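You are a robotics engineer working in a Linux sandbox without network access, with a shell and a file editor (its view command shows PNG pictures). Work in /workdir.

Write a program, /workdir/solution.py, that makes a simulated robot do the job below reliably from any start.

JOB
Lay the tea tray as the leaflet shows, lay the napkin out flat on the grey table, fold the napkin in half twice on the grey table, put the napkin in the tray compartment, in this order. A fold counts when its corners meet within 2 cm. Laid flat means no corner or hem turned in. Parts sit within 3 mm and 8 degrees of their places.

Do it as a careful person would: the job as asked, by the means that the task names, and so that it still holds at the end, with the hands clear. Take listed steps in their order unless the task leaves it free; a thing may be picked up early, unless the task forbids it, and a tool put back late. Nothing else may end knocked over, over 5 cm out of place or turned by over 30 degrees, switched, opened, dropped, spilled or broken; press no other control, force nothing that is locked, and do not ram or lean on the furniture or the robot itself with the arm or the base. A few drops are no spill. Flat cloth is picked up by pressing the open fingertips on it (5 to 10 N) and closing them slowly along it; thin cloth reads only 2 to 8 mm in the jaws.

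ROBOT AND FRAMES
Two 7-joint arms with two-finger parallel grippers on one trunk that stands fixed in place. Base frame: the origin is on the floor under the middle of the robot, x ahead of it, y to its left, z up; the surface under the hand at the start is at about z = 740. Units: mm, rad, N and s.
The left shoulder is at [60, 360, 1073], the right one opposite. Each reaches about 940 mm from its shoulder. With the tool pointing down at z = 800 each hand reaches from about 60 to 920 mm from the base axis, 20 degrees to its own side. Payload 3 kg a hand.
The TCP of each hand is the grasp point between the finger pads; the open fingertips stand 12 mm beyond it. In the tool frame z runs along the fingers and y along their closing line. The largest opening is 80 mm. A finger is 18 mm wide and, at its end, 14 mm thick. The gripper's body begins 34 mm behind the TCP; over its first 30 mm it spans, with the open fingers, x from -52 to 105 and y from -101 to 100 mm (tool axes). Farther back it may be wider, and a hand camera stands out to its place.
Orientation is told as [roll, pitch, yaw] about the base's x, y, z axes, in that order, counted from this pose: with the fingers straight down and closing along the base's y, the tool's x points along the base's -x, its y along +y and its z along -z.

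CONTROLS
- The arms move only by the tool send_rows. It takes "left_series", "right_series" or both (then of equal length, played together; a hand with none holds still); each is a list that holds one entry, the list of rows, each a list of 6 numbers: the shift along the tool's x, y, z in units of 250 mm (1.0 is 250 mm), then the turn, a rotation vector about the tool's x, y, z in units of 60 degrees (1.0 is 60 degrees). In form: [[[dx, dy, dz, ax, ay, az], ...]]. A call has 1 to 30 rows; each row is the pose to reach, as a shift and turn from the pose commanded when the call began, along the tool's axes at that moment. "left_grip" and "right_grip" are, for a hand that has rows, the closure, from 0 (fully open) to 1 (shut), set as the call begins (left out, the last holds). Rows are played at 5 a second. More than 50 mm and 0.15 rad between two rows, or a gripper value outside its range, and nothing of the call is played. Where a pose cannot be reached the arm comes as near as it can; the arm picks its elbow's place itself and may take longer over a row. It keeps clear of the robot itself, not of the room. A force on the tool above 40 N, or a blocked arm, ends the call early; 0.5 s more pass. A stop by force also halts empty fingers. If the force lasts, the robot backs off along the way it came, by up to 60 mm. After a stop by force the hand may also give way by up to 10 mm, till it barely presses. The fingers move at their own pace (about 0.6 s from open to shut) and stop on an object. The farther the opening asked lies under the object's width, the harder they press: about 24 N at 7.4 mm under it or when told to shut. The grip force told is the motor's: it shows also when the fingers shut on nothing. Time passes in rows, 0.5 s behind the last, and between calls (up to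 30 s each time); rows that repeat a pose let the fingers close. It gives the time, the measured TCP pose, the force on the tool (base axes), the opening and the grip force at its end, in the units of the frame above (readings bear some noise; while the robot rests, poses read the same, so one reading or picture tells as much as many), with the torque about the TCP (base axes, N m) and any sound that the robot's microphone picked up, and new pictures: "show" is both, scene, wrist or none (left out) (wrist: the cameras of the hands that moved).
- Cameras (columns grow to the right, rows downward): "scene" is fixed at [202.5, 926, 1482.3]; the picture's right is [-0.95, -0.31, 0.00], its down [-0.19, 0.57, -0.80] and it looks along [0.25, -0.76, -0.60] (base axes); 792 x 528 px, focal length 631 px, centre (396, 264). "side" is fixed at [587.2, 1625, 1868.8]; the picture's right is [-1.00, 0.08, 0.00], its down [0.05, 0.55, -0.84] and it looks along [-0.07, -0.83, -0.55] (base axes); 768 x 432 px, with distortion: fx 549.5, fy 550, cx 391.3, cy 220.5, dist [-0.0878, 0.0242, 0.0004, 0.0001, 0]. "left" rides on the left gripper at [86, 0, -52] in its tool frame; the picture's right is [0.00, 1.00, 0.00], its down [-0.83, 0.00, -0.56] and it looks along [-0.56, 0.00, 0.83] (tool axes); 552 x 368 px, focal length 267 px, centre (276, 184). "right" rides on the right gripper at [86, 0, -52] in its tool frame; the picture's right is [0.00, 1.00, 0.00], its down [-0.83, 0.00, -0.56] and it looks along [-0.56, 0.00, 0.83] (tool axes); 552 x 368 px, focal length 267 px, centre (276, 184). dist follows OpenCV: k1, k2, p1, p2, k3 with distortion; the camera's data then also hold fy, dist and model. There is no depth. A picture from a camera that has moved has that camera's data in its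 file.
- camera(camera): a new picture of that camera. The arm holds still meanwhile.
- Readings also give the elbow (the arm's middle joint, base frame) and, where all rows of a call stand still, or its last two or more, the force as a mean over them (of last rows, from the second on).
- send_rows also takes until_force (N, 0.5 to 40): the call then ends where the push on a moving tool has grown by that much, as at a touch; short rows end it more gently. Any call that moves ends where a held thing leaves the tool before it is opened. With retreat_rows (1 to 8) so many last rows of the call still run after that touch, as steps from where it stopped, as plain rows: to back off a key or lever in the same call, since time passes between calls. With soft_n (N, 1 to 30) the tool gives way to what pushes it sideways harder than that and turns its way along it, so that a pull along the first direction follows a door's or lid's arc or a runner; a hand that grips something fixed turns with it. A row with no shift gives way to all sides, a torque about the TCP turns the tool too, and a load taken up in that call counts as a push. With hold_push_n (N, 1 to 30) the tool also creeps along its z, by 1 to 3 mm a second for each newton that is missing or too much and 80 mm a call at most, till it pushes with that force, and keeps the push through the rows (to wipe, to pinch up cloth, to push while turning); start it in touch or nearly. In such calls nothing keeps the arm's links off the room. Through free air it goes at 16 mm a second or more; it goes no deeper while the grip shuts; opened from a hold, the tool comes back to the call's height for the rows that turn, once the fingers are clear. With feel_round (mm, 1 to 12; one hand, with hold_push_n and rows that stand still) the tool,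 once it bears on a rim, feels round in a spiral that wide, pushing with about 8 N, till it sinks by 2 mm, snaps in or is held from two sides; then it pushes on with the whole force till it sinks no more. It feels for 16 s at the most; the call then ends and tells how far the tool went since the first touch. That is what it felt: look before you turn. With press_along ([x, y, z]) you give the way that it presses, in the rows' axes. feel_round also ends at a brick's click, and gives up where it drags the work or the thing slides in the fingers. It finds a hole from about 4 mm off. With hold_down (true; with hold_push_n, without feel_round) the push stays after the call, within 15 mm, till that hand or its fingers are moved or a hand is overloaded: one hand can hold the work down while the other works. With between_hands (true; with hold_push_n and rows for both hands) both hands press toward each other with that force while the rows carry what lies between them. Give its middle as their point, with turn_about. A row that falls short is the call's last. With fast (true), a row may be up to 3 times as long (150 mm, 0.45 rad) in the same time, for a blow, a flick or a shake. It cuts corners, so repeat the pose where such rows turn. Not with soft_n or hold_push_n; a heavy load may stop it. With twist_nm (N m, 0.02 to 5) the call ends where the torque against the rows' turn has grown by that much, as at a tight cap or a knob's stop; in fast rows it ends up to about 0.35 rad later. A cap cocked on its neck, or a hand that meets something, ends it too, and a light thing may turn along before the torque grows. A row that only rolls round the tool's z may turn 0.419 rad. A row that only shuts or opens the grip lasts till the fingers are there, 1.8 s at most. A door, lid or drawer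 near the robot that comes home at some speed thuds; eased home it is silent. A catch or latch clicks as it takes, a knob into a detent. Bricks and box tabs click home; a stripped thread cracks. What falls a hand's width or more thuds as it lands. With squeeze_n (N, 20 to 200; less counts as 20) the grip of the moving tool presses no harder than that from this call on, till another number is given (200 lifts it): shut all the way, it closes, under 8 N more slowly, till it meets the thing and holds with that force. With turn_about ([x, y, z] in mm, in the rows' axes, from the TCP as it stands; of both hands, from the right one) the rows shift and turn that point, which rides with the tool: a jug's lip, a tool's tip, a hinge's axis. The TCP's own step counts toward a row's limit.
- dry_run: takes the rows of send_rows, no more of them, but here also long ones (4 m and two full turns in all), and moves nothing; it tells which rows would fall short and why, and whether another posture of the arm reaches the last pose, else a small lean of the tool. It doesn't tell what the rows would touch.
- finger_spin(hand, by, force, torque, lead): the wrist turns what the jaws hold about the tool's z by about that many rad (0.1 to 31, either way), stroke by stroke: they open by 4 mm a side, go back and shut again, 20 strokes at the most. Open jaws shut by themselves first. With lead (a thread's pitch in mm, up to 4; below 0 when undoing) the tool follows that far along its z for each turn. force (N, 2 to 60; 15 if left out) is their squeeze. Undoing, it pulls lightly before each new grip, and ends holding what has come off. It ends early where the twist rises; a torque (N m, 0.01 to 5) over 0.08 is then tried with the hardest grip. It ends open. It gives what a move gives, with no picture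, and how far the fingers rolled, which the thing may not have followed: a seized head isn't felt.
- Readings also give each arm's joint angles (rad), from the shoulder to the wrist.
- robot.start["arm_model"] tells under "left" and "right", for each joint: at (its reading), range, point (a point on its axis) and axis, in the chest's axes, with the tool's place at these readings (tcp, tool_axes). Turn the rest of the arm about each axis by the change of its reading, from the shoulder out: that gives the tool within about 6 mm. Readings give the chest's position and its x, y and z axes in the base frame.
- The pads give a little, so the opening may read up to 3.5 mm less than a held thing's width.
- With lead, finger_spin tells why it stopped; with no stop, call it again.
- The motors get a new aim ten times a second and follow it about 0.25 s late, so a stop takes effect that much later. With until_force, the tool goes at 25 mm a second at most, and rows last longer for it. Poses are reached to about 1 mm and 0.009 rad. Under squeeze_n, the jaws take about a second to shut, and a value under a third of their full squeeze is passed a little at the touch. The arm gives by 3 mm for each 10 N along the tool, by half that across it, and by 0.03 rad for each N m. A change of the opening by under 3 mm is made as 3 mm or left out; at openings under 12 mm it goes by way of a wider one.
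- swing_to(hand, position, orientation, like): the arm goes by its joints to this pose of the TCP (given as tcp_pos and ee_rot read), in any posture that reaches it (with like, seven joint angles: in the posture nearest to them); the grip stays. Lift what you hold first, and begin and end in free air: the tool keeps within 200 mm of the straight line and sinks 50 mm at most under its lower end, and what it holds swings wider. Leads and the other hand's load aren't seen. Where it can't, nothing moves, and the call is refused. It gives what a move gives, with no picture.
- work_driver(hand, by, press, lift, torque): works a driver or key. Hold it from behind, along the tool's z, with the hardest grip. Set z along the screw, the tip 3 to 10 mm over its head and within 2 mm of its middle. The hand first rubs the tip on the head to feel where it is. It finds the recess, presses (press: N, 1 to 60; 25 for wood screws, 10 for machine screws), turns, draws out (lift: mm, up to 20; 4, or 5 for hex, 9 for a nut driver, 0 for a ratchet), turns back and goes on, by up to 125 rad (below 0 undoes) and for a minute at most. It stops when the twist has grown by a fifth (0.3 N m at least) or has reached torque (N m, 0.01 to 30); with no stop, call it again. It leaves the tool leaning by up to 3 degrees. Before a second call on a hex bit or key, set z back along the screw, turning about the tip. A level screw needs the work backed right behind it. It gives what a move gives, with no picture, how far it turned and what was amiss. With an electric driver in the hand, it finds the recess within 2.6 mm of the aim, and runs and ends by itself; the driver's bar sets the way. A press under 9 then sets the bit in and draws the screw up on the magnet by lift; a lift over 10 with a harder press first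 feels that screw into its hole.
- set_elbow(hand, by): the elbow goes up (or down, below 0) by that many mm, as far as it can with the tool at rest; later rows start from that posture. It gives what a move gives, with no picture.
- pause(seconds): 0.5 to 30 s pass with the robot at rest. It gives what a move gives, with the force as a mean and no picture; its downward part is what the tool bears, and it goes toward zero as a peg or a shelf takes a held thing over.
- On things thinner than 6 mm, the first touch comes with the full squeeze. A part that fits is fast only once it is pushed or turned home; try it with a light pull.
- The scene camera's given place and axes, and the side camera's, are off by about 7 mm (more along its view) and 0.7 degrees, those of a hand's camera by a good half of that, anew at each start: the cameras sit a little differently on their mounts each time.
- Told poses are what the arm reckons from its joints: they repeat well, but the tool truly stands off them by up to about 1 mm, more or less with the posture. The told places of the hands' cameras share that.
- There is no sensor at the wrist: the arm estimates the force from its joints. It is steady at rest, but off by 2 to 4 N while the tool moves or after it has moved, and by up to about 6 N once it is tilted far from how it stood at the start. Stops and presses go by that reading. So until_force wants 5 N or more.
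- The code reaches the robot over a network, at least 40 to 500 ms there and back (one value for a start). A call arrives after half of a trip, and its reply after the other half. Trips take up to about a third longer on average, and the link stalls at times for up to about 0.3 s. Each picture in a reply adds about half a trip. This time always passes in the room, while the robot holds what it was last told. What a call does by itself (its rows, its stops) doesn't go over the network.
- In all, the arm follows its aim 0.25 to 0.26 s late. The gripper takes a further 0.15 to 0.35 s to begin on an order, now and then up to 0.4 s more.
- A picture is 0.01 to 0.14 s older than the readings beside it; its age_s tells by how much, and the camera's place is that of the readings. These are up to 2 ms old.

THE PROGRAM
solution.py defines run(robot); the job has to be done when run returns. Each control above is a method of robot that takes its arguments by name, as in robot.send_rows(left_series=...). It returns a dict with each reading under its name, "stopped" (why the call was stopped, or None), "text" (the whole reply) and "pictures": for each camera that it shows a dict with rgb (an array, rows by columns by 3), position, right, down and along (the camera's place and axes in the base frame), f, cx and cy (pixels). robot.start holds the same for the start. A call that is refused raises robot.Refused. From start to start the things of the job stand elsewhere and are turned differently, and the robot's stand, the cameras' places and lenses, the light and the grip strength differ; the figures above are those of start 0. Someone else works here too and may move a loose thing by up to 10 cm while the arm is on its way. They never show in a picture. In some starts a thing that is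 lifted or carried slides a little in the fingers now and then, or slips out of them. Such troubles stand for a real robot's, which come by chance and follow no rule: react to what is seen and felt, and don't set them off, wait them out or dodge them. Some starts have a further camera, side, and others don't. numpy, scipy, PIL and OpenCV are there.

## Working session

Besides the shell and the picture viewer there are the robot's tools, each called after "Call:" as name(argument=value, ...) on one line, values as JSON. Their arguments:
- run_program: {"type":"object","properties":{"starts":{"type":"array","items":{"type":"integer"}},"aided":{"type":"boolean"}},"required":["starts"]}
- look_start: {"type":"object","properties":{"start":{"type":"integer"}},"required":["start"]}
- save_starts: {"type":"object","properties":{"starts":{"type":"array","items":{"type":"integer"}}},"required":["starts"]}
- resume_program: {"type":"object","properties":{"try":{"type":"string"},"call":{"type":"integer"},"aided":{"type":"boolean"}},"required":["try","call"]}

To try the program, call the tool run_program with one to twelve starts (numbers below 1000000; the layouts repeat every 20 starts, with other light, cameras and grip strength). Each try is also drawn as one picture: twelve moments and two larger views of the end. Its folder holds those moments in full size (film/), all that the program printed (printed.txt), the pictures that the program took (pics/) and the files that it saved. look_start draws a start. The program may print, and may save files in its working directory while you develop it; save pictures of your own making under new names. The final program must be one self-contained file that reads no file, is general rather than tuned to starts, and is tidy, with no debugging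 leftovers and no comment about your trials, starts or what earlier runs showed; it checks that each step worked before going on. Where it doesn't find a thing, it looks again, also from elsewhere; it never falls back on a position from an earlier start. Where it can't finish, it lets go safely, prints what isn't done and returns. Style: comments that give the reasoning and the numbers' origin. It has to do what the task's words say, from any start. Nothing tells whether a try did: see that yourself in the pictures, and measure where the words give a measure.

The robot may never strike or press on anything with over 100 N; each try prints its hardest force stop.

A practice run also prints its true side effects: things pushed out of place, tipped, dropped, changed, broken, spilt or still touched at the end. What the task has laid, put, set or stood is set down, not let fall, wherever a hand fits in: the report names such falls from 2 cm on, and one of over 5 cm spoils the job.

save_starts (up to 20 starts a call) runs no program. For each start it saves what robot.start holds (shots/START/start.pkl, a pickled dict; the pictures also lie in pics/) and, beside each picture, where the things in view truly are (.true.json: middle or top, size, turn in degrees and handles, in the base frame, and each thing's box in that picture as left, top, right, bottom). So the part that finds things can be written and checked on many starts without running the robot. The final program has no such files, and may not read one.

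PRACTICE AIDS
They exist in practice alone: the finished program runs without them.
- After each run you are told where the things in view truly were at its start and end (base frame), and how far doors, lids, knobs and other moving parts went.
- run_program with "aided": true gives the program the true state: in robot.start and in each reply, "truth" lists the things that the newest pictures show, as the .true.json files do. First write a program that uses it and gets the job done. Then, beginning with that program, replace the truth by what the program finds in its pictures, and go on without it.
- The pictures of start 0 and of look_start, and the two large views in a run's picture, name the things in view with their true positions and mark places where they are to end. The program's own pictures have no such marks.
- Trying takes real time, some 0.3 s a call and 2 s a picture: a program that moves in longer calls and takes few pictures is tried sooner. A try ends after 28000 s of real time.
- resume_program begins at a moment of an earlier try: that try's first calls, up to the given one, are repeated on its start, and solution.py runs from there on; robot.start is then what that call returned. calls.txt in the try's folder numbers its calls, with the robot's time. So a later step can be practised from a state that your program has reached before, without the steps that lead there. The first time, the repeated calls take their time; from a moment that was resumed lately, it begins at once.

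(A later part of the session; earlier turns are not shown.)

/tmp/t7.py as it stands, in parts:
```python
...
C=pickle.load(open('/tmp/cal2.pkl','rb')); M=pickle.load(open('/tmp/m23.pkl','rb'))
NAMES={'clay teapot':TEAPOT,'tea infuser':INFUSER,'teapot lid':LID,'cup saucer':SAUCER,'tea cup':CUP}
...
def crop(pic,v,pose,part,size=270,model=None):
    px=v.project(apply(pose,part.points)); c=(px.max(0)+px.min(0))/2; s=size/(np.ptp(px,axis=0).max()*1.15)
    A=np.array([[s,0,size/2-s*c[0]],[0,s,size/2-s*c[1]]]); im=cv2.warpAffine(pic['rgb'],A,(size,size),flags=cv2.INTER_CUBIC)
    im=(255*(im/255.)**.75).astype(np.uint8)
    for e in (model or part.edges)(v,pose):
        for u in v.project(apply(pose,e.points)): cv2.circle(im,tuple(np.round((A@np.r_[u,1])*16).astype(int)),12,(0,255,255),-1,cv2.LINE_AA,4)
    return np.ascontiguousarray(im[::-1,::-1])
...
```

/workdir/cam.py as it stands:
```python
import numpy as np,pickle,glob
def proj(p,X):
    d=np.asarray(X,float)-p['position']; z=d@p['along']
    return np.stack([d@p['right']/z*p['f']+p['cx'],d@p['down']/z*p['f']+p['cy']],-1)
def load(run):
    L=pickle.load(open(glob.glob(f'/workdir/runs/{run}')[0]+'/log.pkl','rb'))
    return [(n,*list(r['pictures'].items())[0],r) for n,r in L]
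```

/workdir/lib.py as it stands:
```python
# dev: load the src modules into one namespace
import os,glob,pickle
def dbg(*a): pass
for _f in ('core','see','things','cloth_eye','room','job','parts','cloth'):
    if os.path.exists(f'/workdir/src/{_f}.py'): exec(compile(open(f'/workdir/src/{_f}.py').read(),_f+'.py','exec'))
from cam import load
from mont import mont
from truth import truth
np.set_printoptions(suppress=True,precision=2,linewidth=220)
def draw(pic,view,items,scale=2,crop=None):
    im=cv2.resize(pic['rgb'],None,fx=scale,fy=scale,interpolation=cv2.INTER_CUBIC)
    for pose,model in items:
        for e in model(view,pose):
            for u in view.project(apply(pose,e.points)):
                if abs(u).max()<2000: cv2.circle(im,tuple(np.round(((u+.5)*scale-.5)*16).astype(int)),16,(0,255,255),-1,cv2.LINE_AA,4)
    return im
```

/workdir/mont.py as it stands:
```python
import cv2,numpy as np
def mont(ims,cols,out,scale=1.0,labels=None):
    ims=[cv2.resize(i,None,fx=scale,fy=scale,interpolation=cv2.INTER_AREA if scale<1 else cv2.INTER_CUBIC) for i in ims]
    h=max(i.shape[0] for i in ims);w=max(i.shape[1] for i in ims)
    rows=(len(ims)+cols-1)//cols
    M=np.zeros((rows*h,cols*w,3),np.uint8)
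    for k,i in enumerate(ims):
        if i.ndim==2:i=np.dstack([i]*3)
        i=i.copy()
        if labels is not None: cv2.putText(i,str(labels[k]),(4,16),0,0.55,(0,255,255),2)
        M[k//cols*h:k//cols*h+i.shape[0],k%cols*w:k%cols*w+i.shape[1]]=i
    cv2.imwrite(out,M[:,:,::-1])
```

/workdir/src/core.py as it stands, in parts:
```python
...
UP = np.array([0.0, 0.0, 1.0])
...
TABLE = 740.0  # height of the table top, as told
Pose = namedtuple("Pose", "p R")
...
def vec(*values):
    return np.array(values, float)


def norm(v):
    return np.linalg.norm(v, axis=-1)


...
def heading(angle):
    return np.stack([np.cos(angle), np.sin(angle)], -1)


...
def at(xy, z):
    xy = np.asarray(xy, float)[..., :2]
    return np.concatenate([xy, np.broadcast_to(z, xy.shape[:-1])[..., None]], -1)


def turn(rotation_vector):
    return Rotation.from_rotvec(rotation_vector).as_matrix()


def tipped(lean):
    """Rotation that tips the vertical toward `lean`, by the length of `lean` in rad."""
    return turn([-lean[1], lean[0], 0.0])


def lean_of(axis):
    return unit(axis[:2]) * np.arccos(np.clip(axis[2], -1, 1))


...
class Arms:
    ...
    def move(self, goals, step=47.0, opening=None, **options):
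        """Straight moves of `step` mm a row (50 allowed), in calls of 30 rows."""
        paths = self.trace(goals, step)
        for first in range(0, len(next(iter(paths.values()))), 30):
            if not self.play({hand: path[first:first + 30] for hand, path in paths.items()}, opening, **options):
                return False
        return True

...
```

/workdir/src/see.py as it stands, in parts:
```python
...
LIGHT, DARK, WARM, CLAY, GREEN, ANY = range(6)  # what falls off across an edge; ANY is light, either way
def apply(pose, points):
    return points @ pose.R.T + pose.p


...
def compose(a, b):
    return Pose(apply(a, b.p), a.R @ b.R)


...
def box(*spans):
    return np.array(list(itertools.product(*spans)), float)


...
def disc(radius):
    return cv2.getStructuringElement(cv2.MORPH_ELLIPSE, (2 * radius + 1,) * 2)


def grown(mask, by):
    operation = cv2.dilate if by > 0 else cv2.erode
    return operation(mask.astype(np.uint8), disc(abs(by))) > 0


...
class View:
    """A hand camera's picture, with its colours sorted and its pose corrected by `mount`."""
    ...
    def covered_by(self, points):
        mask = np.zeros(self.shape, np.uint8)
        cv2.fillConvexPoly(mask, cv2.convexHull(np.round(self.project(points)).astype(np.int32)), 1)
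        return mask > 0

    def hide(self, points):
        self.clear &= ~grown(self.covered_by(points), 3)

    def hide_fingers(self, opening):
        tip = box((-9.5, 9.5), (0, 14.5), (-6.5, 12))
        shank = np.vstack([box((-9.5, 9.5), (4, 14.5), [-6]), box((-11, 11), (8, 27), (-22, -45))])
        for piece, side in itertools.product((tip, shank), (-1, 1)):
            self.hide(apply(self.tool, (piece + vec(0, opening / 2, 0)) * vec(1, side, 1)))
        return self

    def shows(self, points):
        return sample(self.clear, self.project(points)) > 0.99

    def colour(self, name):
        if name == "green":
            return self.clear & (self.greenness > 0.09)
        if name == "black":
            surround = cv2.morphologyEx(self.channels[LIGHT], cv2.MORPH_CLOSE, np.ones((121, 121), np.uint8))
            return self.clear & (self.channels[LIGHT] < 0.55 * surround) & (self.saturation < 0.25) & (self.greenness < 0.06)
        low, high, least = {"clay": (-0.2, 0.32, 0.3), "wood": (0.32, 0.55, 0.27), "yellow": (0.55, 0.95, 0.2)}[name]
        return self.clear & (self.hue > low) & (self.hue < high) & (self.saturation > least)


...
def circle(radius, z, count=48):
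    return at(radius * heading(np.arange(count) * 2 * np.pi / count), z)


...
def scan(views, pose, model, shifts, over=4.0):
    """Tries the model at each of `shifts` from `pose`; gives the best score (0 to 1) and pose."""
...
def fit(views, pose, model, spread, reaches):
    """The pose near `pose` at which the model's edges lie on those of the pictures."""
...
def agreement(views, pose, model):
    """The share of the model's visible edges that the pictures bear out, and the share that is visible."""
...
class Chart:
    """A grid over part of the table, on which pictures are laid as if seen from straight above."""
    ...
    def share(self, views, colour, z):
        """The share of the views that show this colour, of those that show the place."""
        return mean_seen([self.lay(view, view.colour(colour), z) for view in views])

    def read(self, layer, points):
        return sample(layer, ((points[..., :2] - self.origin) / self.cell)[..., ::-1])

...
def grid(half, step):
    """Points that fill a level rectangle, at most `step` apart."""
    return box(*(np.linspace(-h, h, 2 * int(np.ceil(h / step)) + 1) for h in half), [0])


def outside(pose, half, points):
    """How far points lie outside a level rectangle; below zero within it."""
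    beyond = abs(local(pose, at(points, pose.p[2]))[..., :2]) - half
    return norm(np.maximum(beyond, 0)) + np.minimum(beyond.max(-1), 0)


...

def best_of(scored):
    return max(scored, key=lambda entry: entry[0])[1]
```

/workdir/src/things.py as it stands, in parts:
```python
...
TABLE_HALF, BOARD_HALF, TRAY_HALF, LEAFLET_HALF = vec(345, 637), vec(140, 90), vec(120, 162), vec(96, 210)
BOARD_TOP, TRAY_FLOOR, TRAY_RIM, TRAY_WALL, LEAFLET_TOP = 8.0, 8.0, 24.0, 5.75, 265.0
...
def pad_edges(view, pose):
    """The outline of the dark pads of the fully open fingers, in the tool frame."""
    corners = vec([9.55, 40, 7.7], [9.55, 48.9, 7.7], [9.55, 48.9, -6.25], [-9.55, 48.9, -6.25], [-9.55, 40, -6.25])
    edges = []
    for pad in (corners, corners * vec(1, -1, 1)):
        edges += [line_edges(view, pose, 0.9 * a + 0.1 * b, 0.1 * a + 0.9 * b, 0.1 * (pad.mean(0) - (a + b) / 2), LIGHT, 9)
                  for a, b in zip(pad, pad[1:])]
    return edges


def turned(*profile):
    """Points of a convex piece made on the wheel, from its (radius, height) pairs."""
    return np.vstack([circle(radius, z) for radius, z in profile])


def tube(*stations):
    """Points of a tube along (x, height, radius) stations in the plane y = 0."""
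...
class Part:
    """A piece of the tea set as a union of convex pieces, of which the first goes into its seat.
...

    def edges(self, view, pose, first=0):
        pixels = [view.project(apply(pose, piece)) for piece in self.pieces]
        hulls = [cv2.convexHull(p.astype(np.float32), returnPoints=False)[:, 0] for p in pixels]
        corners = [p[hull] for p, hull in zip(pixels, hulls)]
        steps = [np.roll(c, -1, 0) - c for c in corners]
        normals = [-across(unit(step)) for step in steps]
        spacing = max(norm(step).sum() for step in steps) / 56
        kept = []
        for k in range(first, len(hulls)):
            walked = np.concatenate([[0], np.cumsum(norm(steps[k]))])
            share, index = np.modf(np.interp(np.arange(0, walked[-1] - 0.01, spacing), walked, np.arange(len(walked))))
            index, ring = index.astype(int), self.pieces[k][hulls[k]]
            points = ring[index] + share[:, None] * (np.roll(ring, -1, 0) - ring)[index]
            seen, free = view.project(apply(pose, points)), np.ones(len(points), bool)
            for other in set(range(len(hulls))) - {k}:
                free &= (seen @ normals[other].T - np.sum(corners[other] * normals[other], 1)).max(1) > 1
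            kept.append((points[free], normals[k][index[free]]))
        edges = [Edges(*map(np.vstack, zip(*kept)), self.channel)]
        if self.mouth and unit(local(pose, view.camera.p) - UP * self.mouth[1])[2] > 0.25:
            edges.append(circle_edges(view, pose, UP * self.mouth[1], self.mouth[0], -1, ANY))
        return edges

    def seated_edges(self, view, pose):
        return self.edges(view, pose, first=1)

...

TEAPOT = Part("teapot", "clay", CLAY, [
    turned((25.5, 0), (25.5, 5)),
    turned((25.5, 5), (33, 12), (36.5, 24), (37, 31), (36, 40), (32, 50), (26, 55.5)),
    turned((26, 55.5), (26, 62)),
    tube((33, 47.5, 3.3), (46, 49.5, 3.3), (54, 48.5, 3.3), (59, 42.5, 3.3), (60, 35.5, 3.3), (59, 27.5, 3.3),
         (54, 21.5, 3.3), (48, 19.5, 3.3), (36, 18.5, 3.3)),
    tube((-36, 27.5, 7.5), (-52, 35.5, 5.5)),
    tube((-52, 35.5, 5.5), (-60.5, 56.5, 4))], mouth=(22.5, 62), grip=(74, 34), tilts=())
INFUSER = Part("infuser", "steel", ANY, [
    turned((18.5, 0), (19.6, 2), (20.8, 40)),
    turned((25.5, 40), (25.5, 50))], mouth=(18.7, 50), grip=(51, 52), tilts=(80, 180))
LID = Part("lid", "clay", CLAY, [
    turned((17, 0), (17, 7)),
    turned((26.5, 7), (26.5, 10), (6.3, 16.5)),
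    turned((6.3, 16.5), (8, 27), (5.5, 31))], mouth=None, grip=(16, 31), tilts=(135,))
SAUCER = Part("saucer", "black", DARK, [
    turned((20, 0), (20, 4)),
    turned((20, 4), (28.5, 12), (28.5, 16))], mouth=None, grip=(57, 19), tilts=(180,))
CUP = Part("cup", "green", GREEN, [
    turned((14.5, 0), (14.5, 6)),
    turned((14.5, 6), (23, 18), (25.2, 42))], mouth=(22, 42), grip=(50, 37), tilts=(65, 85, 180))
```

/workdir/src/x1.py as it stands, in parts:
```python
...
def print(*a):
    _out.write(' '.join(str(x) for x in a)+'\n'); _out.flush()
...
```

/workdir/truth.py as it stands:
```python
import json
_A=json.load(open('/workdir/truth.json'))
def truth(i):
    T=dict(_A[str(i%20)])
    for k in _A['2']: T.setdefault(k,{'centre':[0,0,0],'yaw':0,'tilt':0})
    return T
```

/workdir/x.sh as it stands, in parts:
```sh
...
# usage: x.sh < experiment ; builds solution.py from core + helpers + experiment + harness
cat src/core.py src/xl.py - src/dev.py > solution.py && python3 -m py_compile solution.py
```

```bash
cd /workdir && python3 - <<'EOF'
s=open('src/things.py').read()
s=s[:s.index('TEAPOT = Part')]+'''TEAPOT = Part("teapot", "clay", CLAY, [
    turned((25.5, 0), (25.5, 5)),
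    turned((25.5, 5), (32.7, 12), (36.5, 24), (36.8, 31), (35.5, 40), (31.3, 50), (26.4, 55.5)),
    turned((26.4, 55.5), (26.4, 62)),
    tube((33, 47.5, 3.5), (46, 49.5, 3.5), (54, 48.5, 3.5), (59, 42.5, 3.5), (60, 35.5, 3.5), (59, 27.5, 3.5),
         (54, 21.5, 3.5), (48, 19.5, 3.5), (36, 18.5, 3.5)),
    tube((-36, 27.5, 7.4), (-50.5, 35.6, 5.5)),
    tube((-50.5, 35.6, 5.5), (-60, 56, 3.8))], mouth=(22.3, 62), grip=(74, 34), tilts=(88,))
INFUSER = Part("infuser", "steel", ANY, [
    turned((18.7, 0), (19.8, 2), (21.3, 40)),
    turned((26.6, 40.5), (26.6, 49.5))], mouth=(18.2, 49.5), grip=(51, 52), tilts=(80, 180))
LID = Part("lid", "clay", CLAY, [
    turned((16.4, 0), (16.4, 7)),
    turned((26.4, 8), (26.4, 9.8), (6.3, 16.5)),
    turned((6.3, 16.5), (7.9, 27), (5.9, 31))], mouth=(5.9, 31), grip=(16, 31), tilts=(135,))
SAUCER = Part("saucer", "black", DARK, [
    turned((20, 0), (20, 4)),
    turned((20, 4), (28.4, 10.8), (28.9, 16))], mouth=(15.9, 9.4), grip=(57, 19), tilts=(180,))
CUP = Part("cup", "green", GREEN, [
    turned((14.4, 0), (14.4, 6)),
    turned((14.4, 6), (22.4, 17), (26, 42))], mouth=(22.8, 42), grip=(50, 38), tilts=(65, 85, 180))
PARTS = (TEAPOT, INFUSER, LID, SAUCER, CUP)  # in the leaflet's order


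# ---------------------------------------------------------------- finding the things

# How far a fit may go from its first guess: shifts in mm, then turns in rad.
FREE = vec(10, 10, 10, 0.3, 0.3, 0.3)
LEVEL = vec(30, 30, 1e-3, 1e-5, 1e-5, 0.2)


def rest_attitudes(part):
    """Ways the part may lie: upright, propped on the board's edge (about 22 degrees), or tipped over."""
    bearings = np.radians(np.arange(0, 360, 15))
    if part is TEAPOT:
        return [turn(b * UP) @ turn([np.radians(roll), 0, 0]) for roll in (0, 88, -88) for b in bearings]
    return [tipped(np.radians(tilt) * heading(b)) for tilt in (0, 22, *part.tilts)
            for b in bearings[::{0: 24, 22: 3, 180: 24}.get(tilt, 1)]]


def likeness(views, pose, part, model=None):
    """How well the pictures bear out the part at this pose, by its edges and its colour (0 to 1)."""
    borne, shown = agreement(views, pose, model or part.edges)
    if part is not INFUSER:
        covered = [view.covered_by(apply(pose, part.pieces[1])) & view.clear for view in views]
        coloured = sum((view.colour(part.colour) & area).sum() for view, area in zip(views, covered))
        borne *= min(1.0, coloured / (0.5 * np.sum(covered) + 1))
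    return borne * min(1.0, shown / 0.3)


def recognise(views, part, spot):
    """The best (likeness, pose) of the part within 20 mm of a spot on the table."""
    shifts, guesses = grid((20, 20), 4), []
    scale = np.mean([view.focal / norm(view.camera.p - at(spot, TABLE)) for view in views])
    for R in rest_attitudes(part):
        pose = Pose(at(spot - (R @ part.middle)[:2], TABLE + BOARD_TOP / 2 - (part.points @ R[2]).min()), R)
        guesses.append(scan(views, pose, part.edges, shifts, over=2 + 4 * scale))
    guesses.sort(key=lambda guess: -guess[0])
    poses = [fit(views, pose, part.edges, FREE, (3 + 4 * scale, 2 + 2 * scale, 3, 2)) for _, pose in guesses[:6]]
    return max(((likeness(views, pose, part), pose) for pose in poses), key=lambda entry: entry[0])


def find_part(views, part, chart, allowed):
    """Tries the spots where the part's colour gathers, the strongest first."""
    evidence = ndimage.gaussian_filter(chart.share(views, part.colour, TABLE + BOARD_TOP + part.middle[2]) * allowed,
                                       15 / chart.cell)
    best = (0.0, None)
    for _ in range(5):
        spot = chart.points[np.unravel_index(evidence.argmax(), evidence.shape)]
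        if evidence.max() < 0.1 or best[0] > 0.7:
            break
        evidence[norm(chart.points - spot) < 45] = 0
        near = sorted((view for view in views if view.shows(at(spot + circle(25, 0, 8)[:, :2], TABLE + 25)).mean() > 0.4),
                      key=lambda view: norm(view.camera.p - at(spot, TABLE)))[:3]
        if near:
            best = max(best, recognise(near, part, spot), key=lambda entry: entry[0])
            dbg("   spot", part.name, spot, best[0])
    return best
'''
s=s.replace("[9.55, 40, 7.7], [9.55, 48.9, 7.7], [9.55, 48.9, -6.25], [-9.55, 48.9, -6.25], [-9.55, 40, -6.25]","[9.5, 40, 8.7], [9.5, 48.9, 8.7], [9.5, 48.9, -5.2], [-9.5, 48.9, -5.2], [-9.5, 40, -5.2]")
open('src/things.py','w').write(s)
s=open('src/see.py').read()
s=s.replace('''        low, high, least =''','''        if name == "steel":
            # Steel mirrors the grey table and shows only by its sharp lights and darks.
            contrast = cv2.morphologyEx(np.log(self.channels[LIGHT]), cv2.MORPH_GRADIENT, disc(3))
            return grown(self.clear & (self.saturation < 0.3), -5) & (contrast > 0.25)
        low, high, least =''')
open('src/see.py','w').write(s)
EOF
cat > /tmp/t9.py <<'EOF'
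import sys,time; sys.path.insert(0,'/tmp')
from t7 import *
ims=[];lab=[]
for s in C:
    L=load('016_start%d'%s); T=truth(s); V=[View(L[k][2],C[s]['left']).hide_fingers(80) for k in (0,7,8)]
    lf=Pose(at(T['leaflet']['centre'],740),turn(np.radians(T['leaflet']['yaw']+90)*UP))
    for v in V: v.hide(apply(lf,np.vstack([box((-105,100),(-220,220),[0]),box([75,100],(-220,220),[265])])))
    ch=Chart(vec(550,0),vec(400,850),3.); on=outside(C[s]['table'],TABLE_HALF,ch.points)<-20
    print(s,end=' ')
    for n in('clay teapot','tea cup','teapot lid','cup saucer','tea infuser'):
        part=NAMES[n]; t0=time.time(); sc,P=find_part(V,part,ch,on)
        if P is None: print(n,'NONE'); continue
        e=norm(apply(P,part.middle)-T[n]['centre']); dt=np.degrees(norm(lean_of(P.R[:,2])))-T[n]['tilt']
        print('%s %.2f e%.1f t%.0f/%.0f %.1fs |'%(part.name[:3],sc,e,dt,T[n]['tilt'],time.time()-t0),end=' ')
        if e>4 or abs(dt)>6: ims+=[crop(L[k][2],v,P,part) for k,v in zip((0,7,8),V)]; lab+=[s]*3
        for v in V: part.hide(v,P)
    print()
if ims: mont(ims,6,'v/a.jpg',labels=lab)
EOF
python3 /tmp/t9.py
```

```text
0 tea 0.86 e2.2 t0/0 2.2s | cup 0.87 e1.6 t0/0 0.9s | lid 1.00 e1.5 t0/0 0.7s | sau 0.92 e11.9 t145/18 0.6s | inf 0.61 e2.2 t3/0 4.6s | 
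1 tea 0.98 e1.7 t0/0 1.7s | cup 0.92 e2.2 t1/0 0.9s | lid 0.99 e2.6 t0/0 0.8s | sau 0.70 e10.0 t141/20 4.2s | inf 0.74 e2.9 t2/0 1.0s | 
2 tea 0.96 e1.7 t0/0 2.1s | cup 0.91 e1.9 t1/0 0.9s | lid 0.99 e2.2 t0/0 0.9s | sau 0.97 e13.7 t178/0 0.5s | inf 0.82 e2.4 t3/0 2.0s | 
3 tea 0.97 e1.4 t0/0 1.8s | cup 0.89 e1.6 t1/0 1.3s | lid 0.88 e1.3 t0/26 1.5s | sau 1.00 e13.0 t179/0 1.1s | inf 0.81 e1.7 t1/0 1.0s | 
4 tea 0.96 e1.8 t0/0 1.7s | cup 0.86 e2.5 t1/0 0.9s | lid 0.95 e2.6 t1/0 0.8s | sau 0.99 e12.9 t180/0 0.6s | inf 0.87 e2.1 t3/0 1.4s | 
5 tea 0.93 e2.2 t0/0 2.0s | cup 0.91 e2.4 t1/0 0.9s | lid 0.99 e1.7 t0/0 1.0s | sau 0.80 e2.3 t-0/23 0.7s | inf 0.93 e0.7 t1/0 0.6s | 
7 tea 0.92 e2.2 t0/0 2.5s | cup 0.86 e2.3 t0/0 1.1s | lid 0.98 e11.1 t179/0 0.7s | sau 1.00 e13.5 t179/0 2.1s | inf 0.81 e5.3 t10/0 1.1s | 
11 tea 0.73 e1.5 t-10/17 2.4s | cup 0.88 e2.0 t1/0 1.8s | lid 0.92 e1.8 t1/24 0.8s | sau 1.00 e13.0 t179/0 0.7s | inf 0.82 e2.2 t2/0 0.8s | 
12 tea 0.99 e2.9 t0/0 1.6s | cup 0.91 e2.9 t1/65 1.0s | lid 0.96 e3.0 t0/0 0.8s | sau 1.00 e2.7 t1/0 0.8s | inf 0.87 e3.2 t1/80 0.9s | 
13 tea 0.63 e2.4 t-9/14 9.4s | cup 0.97 e1.3 t-0/65 1.0s | lid 1.00 e12.3 t131/25 0.7s | sau 0.93 e0.9 t1/0 0.6s | inf 0.93 e4.1 t2/0 0.4s | 
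14 tea 0.96 e2.4 t0/13 1.6s | cup 0.77 e2.8 t1/67 0.7s | lid 1.00 e11.4 t179/0 0.9s | sau 0.98 e13.5 t179/0 1.1s | inf 0.73 e2.5 t1/0 0.9s | 
16 tea 0.99 e1.7 t0/0 1.7s | cup 0.92 e2.2 t2/0 1.1s | lid 0.97 e2.0 t0/0 0.8s | sau 0.87 e12.3 t147/16 0.8s | inf 0.74 e1.8 t2/80 0.8s | 
```

```bash
cd /workdir && python3 - <<'EOF'
s=open('src/things.py').read()
i=s.index('def recognise'); j=s.index('def find_part')
s=s[:i]+'''def settle(views, part, guesses, ground):
    """Fits the part from each guess; gives the best (likeness, pose). ground(points) is the height of what is under them."""
    scale = np.mean([view.focal / norm(view.camera.p - guesses[0].p) for view in views])  # px a mm

    def fitted(guess):
        pose = fit(views, guess, part.edges, FREE, (3 + 4 * scale, 2 + 2 * scale, 3, 2))
        points = apply(pose, part.points)
        # A disc has the same outline either way up, but the wrong way up it would float.
        gap = abs(np.min(points[:, 2] - ground(points)))
        return likeness(views, pose, part) * np.interp(gap, (3, 9), (1, 0.8)) * (0.93 if pose.R[2, 2] < -0.3 else 1), pose

    score, pose = max(map(fitted, guesses), key=first)
    if score < 0.85:
        tips = [compose(pose, Pose(part.middle - R @ part.middle, R)) for R in map(tipped, circle(0.22, 0, 6))]
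        return max((score, pose), *map(fitted, tips), key=first)
    return score, pose


def recognise(views, part, spot, ground):
    """The best (likeness, pose) of the part within 20 mm of a spot on the table."""
    guesses = []
    scale = np.mean([view.focal / norm(view.camera.p - at(spot, TABLE)) for view in views])
    for R in rest_attitudes(part):
        pose = Pose(at(spot - (R @ part.middle)[:2], ground(spot) - (part.points @ R[2]).min()), R)
        guesses.append(scan(views, pose, part.edges, grid((20, 20), 4), over=2 + 4 * scale))
    return settle(views, part, [pose for _, pose in guesses[:1] + sorted(guesses[1:], key=first)[-6:]], ground)


'''+s[j:]
s=s.replace("def find_part(views, part, chart, allowed):","def find_part(views, part, chart, allowed, ground):").replace("recognise(near, part, spot), key=lambda entry: entry[0])","recognise(near, part, spot, ground), key=first)")
s=s.replace("pose, first=0):","pose, skip=0):").replace("range(first, len","range(skip, len").replace("first=1)","skip=1)")
open('src/things.py','w').write(s)
s=open('src/see.py').read()
s=s.replace('''def best_of(scored):
    return max(scored, key=lambda entry: entry[0])[1]''','''def first(entry):
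    return entry[0]


def best_of(scored):
    return max(scored, key=first)[1]''')
open('src/see.py','w').write(s)
s=open('src/core.py').read()
s=s.replace("for first in range","for start in range").replace("path[first:first + 30]","path[start:start + 30]")
open('src/core.py','w').write(s)
EOF
sed -i "s/find_part(V,part,ch,on)/find_part(V,part,ch,on,lambda p:740+8*(outside(C[s]['board'],BOARD_HALF,p)<0))/" /tmp/t9.py; python3 /tmp/t6.py | cut -c1-200; python3 /tmp/t9.py
```

```text
leaf [ 8. -1.] 0.0 0 table [-5.  1.] 0.0 tray [-0.64  0.48] 0.0 board [1.1  0.63] -0.4 0.77 [ 0.61  1.32  3.66  0.19 -0.18  0.01] 10.8s
leaf [ -3. -24.] 0.0 1 table [-8. -1.] 0.0 tray [0.18 0.13] -0.4 board [-1.72 -1.21] 0.0 0.68 [-2.33  3.82  0.19 -0.03  0.28  0.25] 11.0s
leaf [5. 0.] 0.0 2 table [-5.  1.] 0.0 tray [-0.28 -0.68] 0.1 board [-0.45  1.2 ] 0.2 0.63 [-2.14 -3.37  3.12  0.1  -0.16  0.03] 11.0s
leaf [-1.  2.] 0.0 3 table [-6.  1.] 0.0 tray [ 0.41 -0.11] 0.2 board [ 0.01 -1.25] 0.4 0.64 [-1.11  1.35 -0.26  0.06 -0.15 -0.27] 10.2s
leaf [ 7. 17.] 2.0 4 table [-3.  4.] 0.0 tray [1.89 1.4 ] 0.3 board [-1.07 -0.72] -0.5 0.75 [ 0.37  0.31 -2.23  0.08 -0.31  0.31] 8.6s
leaf [3. 4.] 0.0 5 table [-3.  3.] 0.0 tray [ 0.59 -0.4 ] -0.3 board [-0.51  2.03] -0.3 0.72 [-1.49 -1.23 -3.94  0.05 -0.4   0.04] 9.6s
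leaf [1. 6.] -1.0 7 table [-9. 17.] 0.0 tray [-0.57  0.07] 0.3 board [-0.21  1.65] -0.3 0.87 [-0.41  0.77 -4.87  0.22 -0.47 -0.04] 8.7s
leaf [-1.  7.] 0.0 11 table [-11.   1.] 0.0 tray [ 0.11 -0.79] 0.3 board [-1.2   0.89] 0.1 0.69 [  1.67  -0.71 -10.39  -0.3   -0.19  -0.08] 10.2s
leaf [3. 5.] -1.0 12 table [-8. 11.] 0.0 tray [ 0.01 -0.46] 0.1 board [0.6  2.47] -0.3 0.85 [0.15 1.85 7.92 0.23 0.03 0.13] 9.6s
leaf [1. 5.] 0.0 13 table [-6. 10.] 0.0 tray [-1.22  0.56] -0.4 board [0.87 0.65] 0.1 0.71 [-4.81  2.16  3.88 -0.18 -0.    0.17] 7.5s
leaf [ 0. 12.] 1.0 14 table [-6. -1.] 0.0 tray [ 0.76 -0.6 ] 0.3 board [-1.62 -0.52] 0.0 0.76 [-0.11 -2.36 -1.97 -0.12  0.4   0.33] 8.1s
leaf [3. 0.] -1.0 16 table [-5. -1.] 0.0 tray [-0.05  0.17] 0.1 board [-0.47 -0.37] -0.4 0.76 [-3.31  1.86 -2.2   0.09 -0.19 -0.08] 8.4s
0 tea 0.86 e2.0 t0/0 1.7s | cup 0.86 e1.3 t0/0 1.1s | lid 1.00 e1.1 t0/0 1.0s | sau 0.80 e0.8 t-1/18 1.1s | inf 0.64 e2.1 t3/0 6.5s | 
1 tea 0.98 e1.3 t0/0 1.8s | cup 0.92 e1.8 t1/0 1.0s | lid 0.99 e2.3 t0/0 0.9s | sau 0.86 e2.0 t0/20 1.3s | inf 0.77 e2.2 t2/0 1.3s | 
2 tea 0.96 e1.5 t0/0 1.6s | cup 0.90 e1.4 t1/0 1.0s | lid 0.99 e1.9 t0/0 0.9s | sau 0.93 e1.4 t1/0 0.8s | inf 0.82 e2.0 t3/0 1.6s | 
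3 tea 0.97 e0.9 t0/0 2.0s | cup 0.89 e1.3 t0/0 1.1s | lid 0.88 e1.3 t1/26 0.9s | sau 0.94 e1.4 t1/0 0.7s | inf 0.83 e1.4 t2/0 2.0s | 
4 tea 0.96 e1.3 t0/0 1.6s | cup 0.86 e1.8 t0/0 0.9s | lid 0.95 e2.2 t1/0 0.9s | sau 0.86 e1.7 t1/0 0.7s | inf 0.86 e1.8 t2/0 0.8s | 
5 tea 0.92 e2.0 t0/0 1.6s | cup 0.91 e2.1 t1/0 1.0s | lid 0.99 e1.5 t0/0 1.6s | sau 0.81 e2.1 t0/23 1.7s | inf 0.92 e0.9 t1/0 0.8s | 
7 tea 0.93 e1.8 t0/0 1.6s | cup 0.86 e1.8 t0/0 0.7s | lid 0.93 e2.4 t0/0 0.8s | sau 0.90 e2.4 t1/0 1.6s | inf 0.83 e6.1 t12/0 1.6s | 
11 tea 0.87 e2.5 t1/17 3.4s | cup 0.89 e1.6 t1/0 1.3s | lid 0.93 e2.0 t1/24 0.9s | sau 0.95 e0.9 t0/0 0.8s | inf 0.81 e2.6 t2/0 2.0s | 
12 tea 0.99 e2.9 t0/0 2.8s | cup 0.92 e2.6 t1/65 1.1s | lid 0.97 e2.8 t0/0 0.9s | sau 1.00 e2.8 t1/0 0.8s | inf 0.87 e2.9 t1/80 0.9s | 
13 tea 0.95 e1.7 t0/14 1.5s | cup 0.96 e1.4 t-0/65 1.3s | lid 0.97 e1.4 t-0/25 0.8s | sau 0.94 e1.4 t1/0 0.7s | inf 0.92 e3.0 t2/0 0.4s | 
14 tea 0.96 e2.2 t0/13 1.8s | cup 0.77 e2.7 t0/67 1.1s | lid 0.93 e2.5 t0/0 2.0s | sau 0.90 e1.9 t2/0 0.8s | inf 0.75 e4.2 t6/0 2.4s | 
16 tea 0.98 e1.2 t0/0 1.8s | cup 0.91 e1.7 t1/0 1.4s | lid 0.97 e1.6 t0/0 1.0s | sau 0.84 e1.7 t0/16 1.4s | inf 0.75 e1.9 t2/80 1.2s | 
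```

```bash
cd /workdir && cat > /tmp/k.py <<'EOF'
import sys; sys.path.insert(0,'/workdir')
from lib import *
S=pickle.load(open('shots/0/start.pkl','rb')); A=S['arm_model']['left']; print(A)
EOF
python3 /tmp/k.py; grep -h "short\|out of reach" runs/*/out.txt | cut -c1-420 | tail -5
```

```text
{'at': [0.21817, -0.06999, 0.08954, 2.12721, 0.00681, 1.08367, 0.30421], 'range': [[-2.86234, 2.86234], [-1.72788, 1.72788], [-2.86234, 2.86234], [0.10472, 3.03687], [-2.86234, 2.86234], [-0.57596, 3.12414], [-3.64774, 2.07694]], 'point': [[60.0, 360.0, 0.0], [60.0, 360.0, 0.0], [38.4, 364.8, 315.2], [116.9, 339.8, 321.0], [477.3, 226.0, 214.2], [477.3, 226.0, 214.2], [561.3, 199.7, 107.3]], 'axis': [[0.0, 0.0, -1.0], [0.2165, 0.9763, 0.0], [0.0682, -0.0151, -0.9976], [0.3027, 0.9531, 0.0062], [-0.8432, 0.2648, 0.4678], [0.2997, 0.954, 0.0002], [-0.0003, -0.0001, 1.0]], 'slides': [False, False, False, False, False, False, False], 'tcp': [561.3, 199.7, 7.3], 'tool_axes': [[-1.0, 0.0002, -0.0003], [0.0002, 1.0, 0.0001], [0.0003, 0.0001, -1.0]]}
left hand out of reach, approached as far as the arm can: row 1 (row 1: the arm would meet the robot's body; short by 31.0 mm and 0.14 rad)
```

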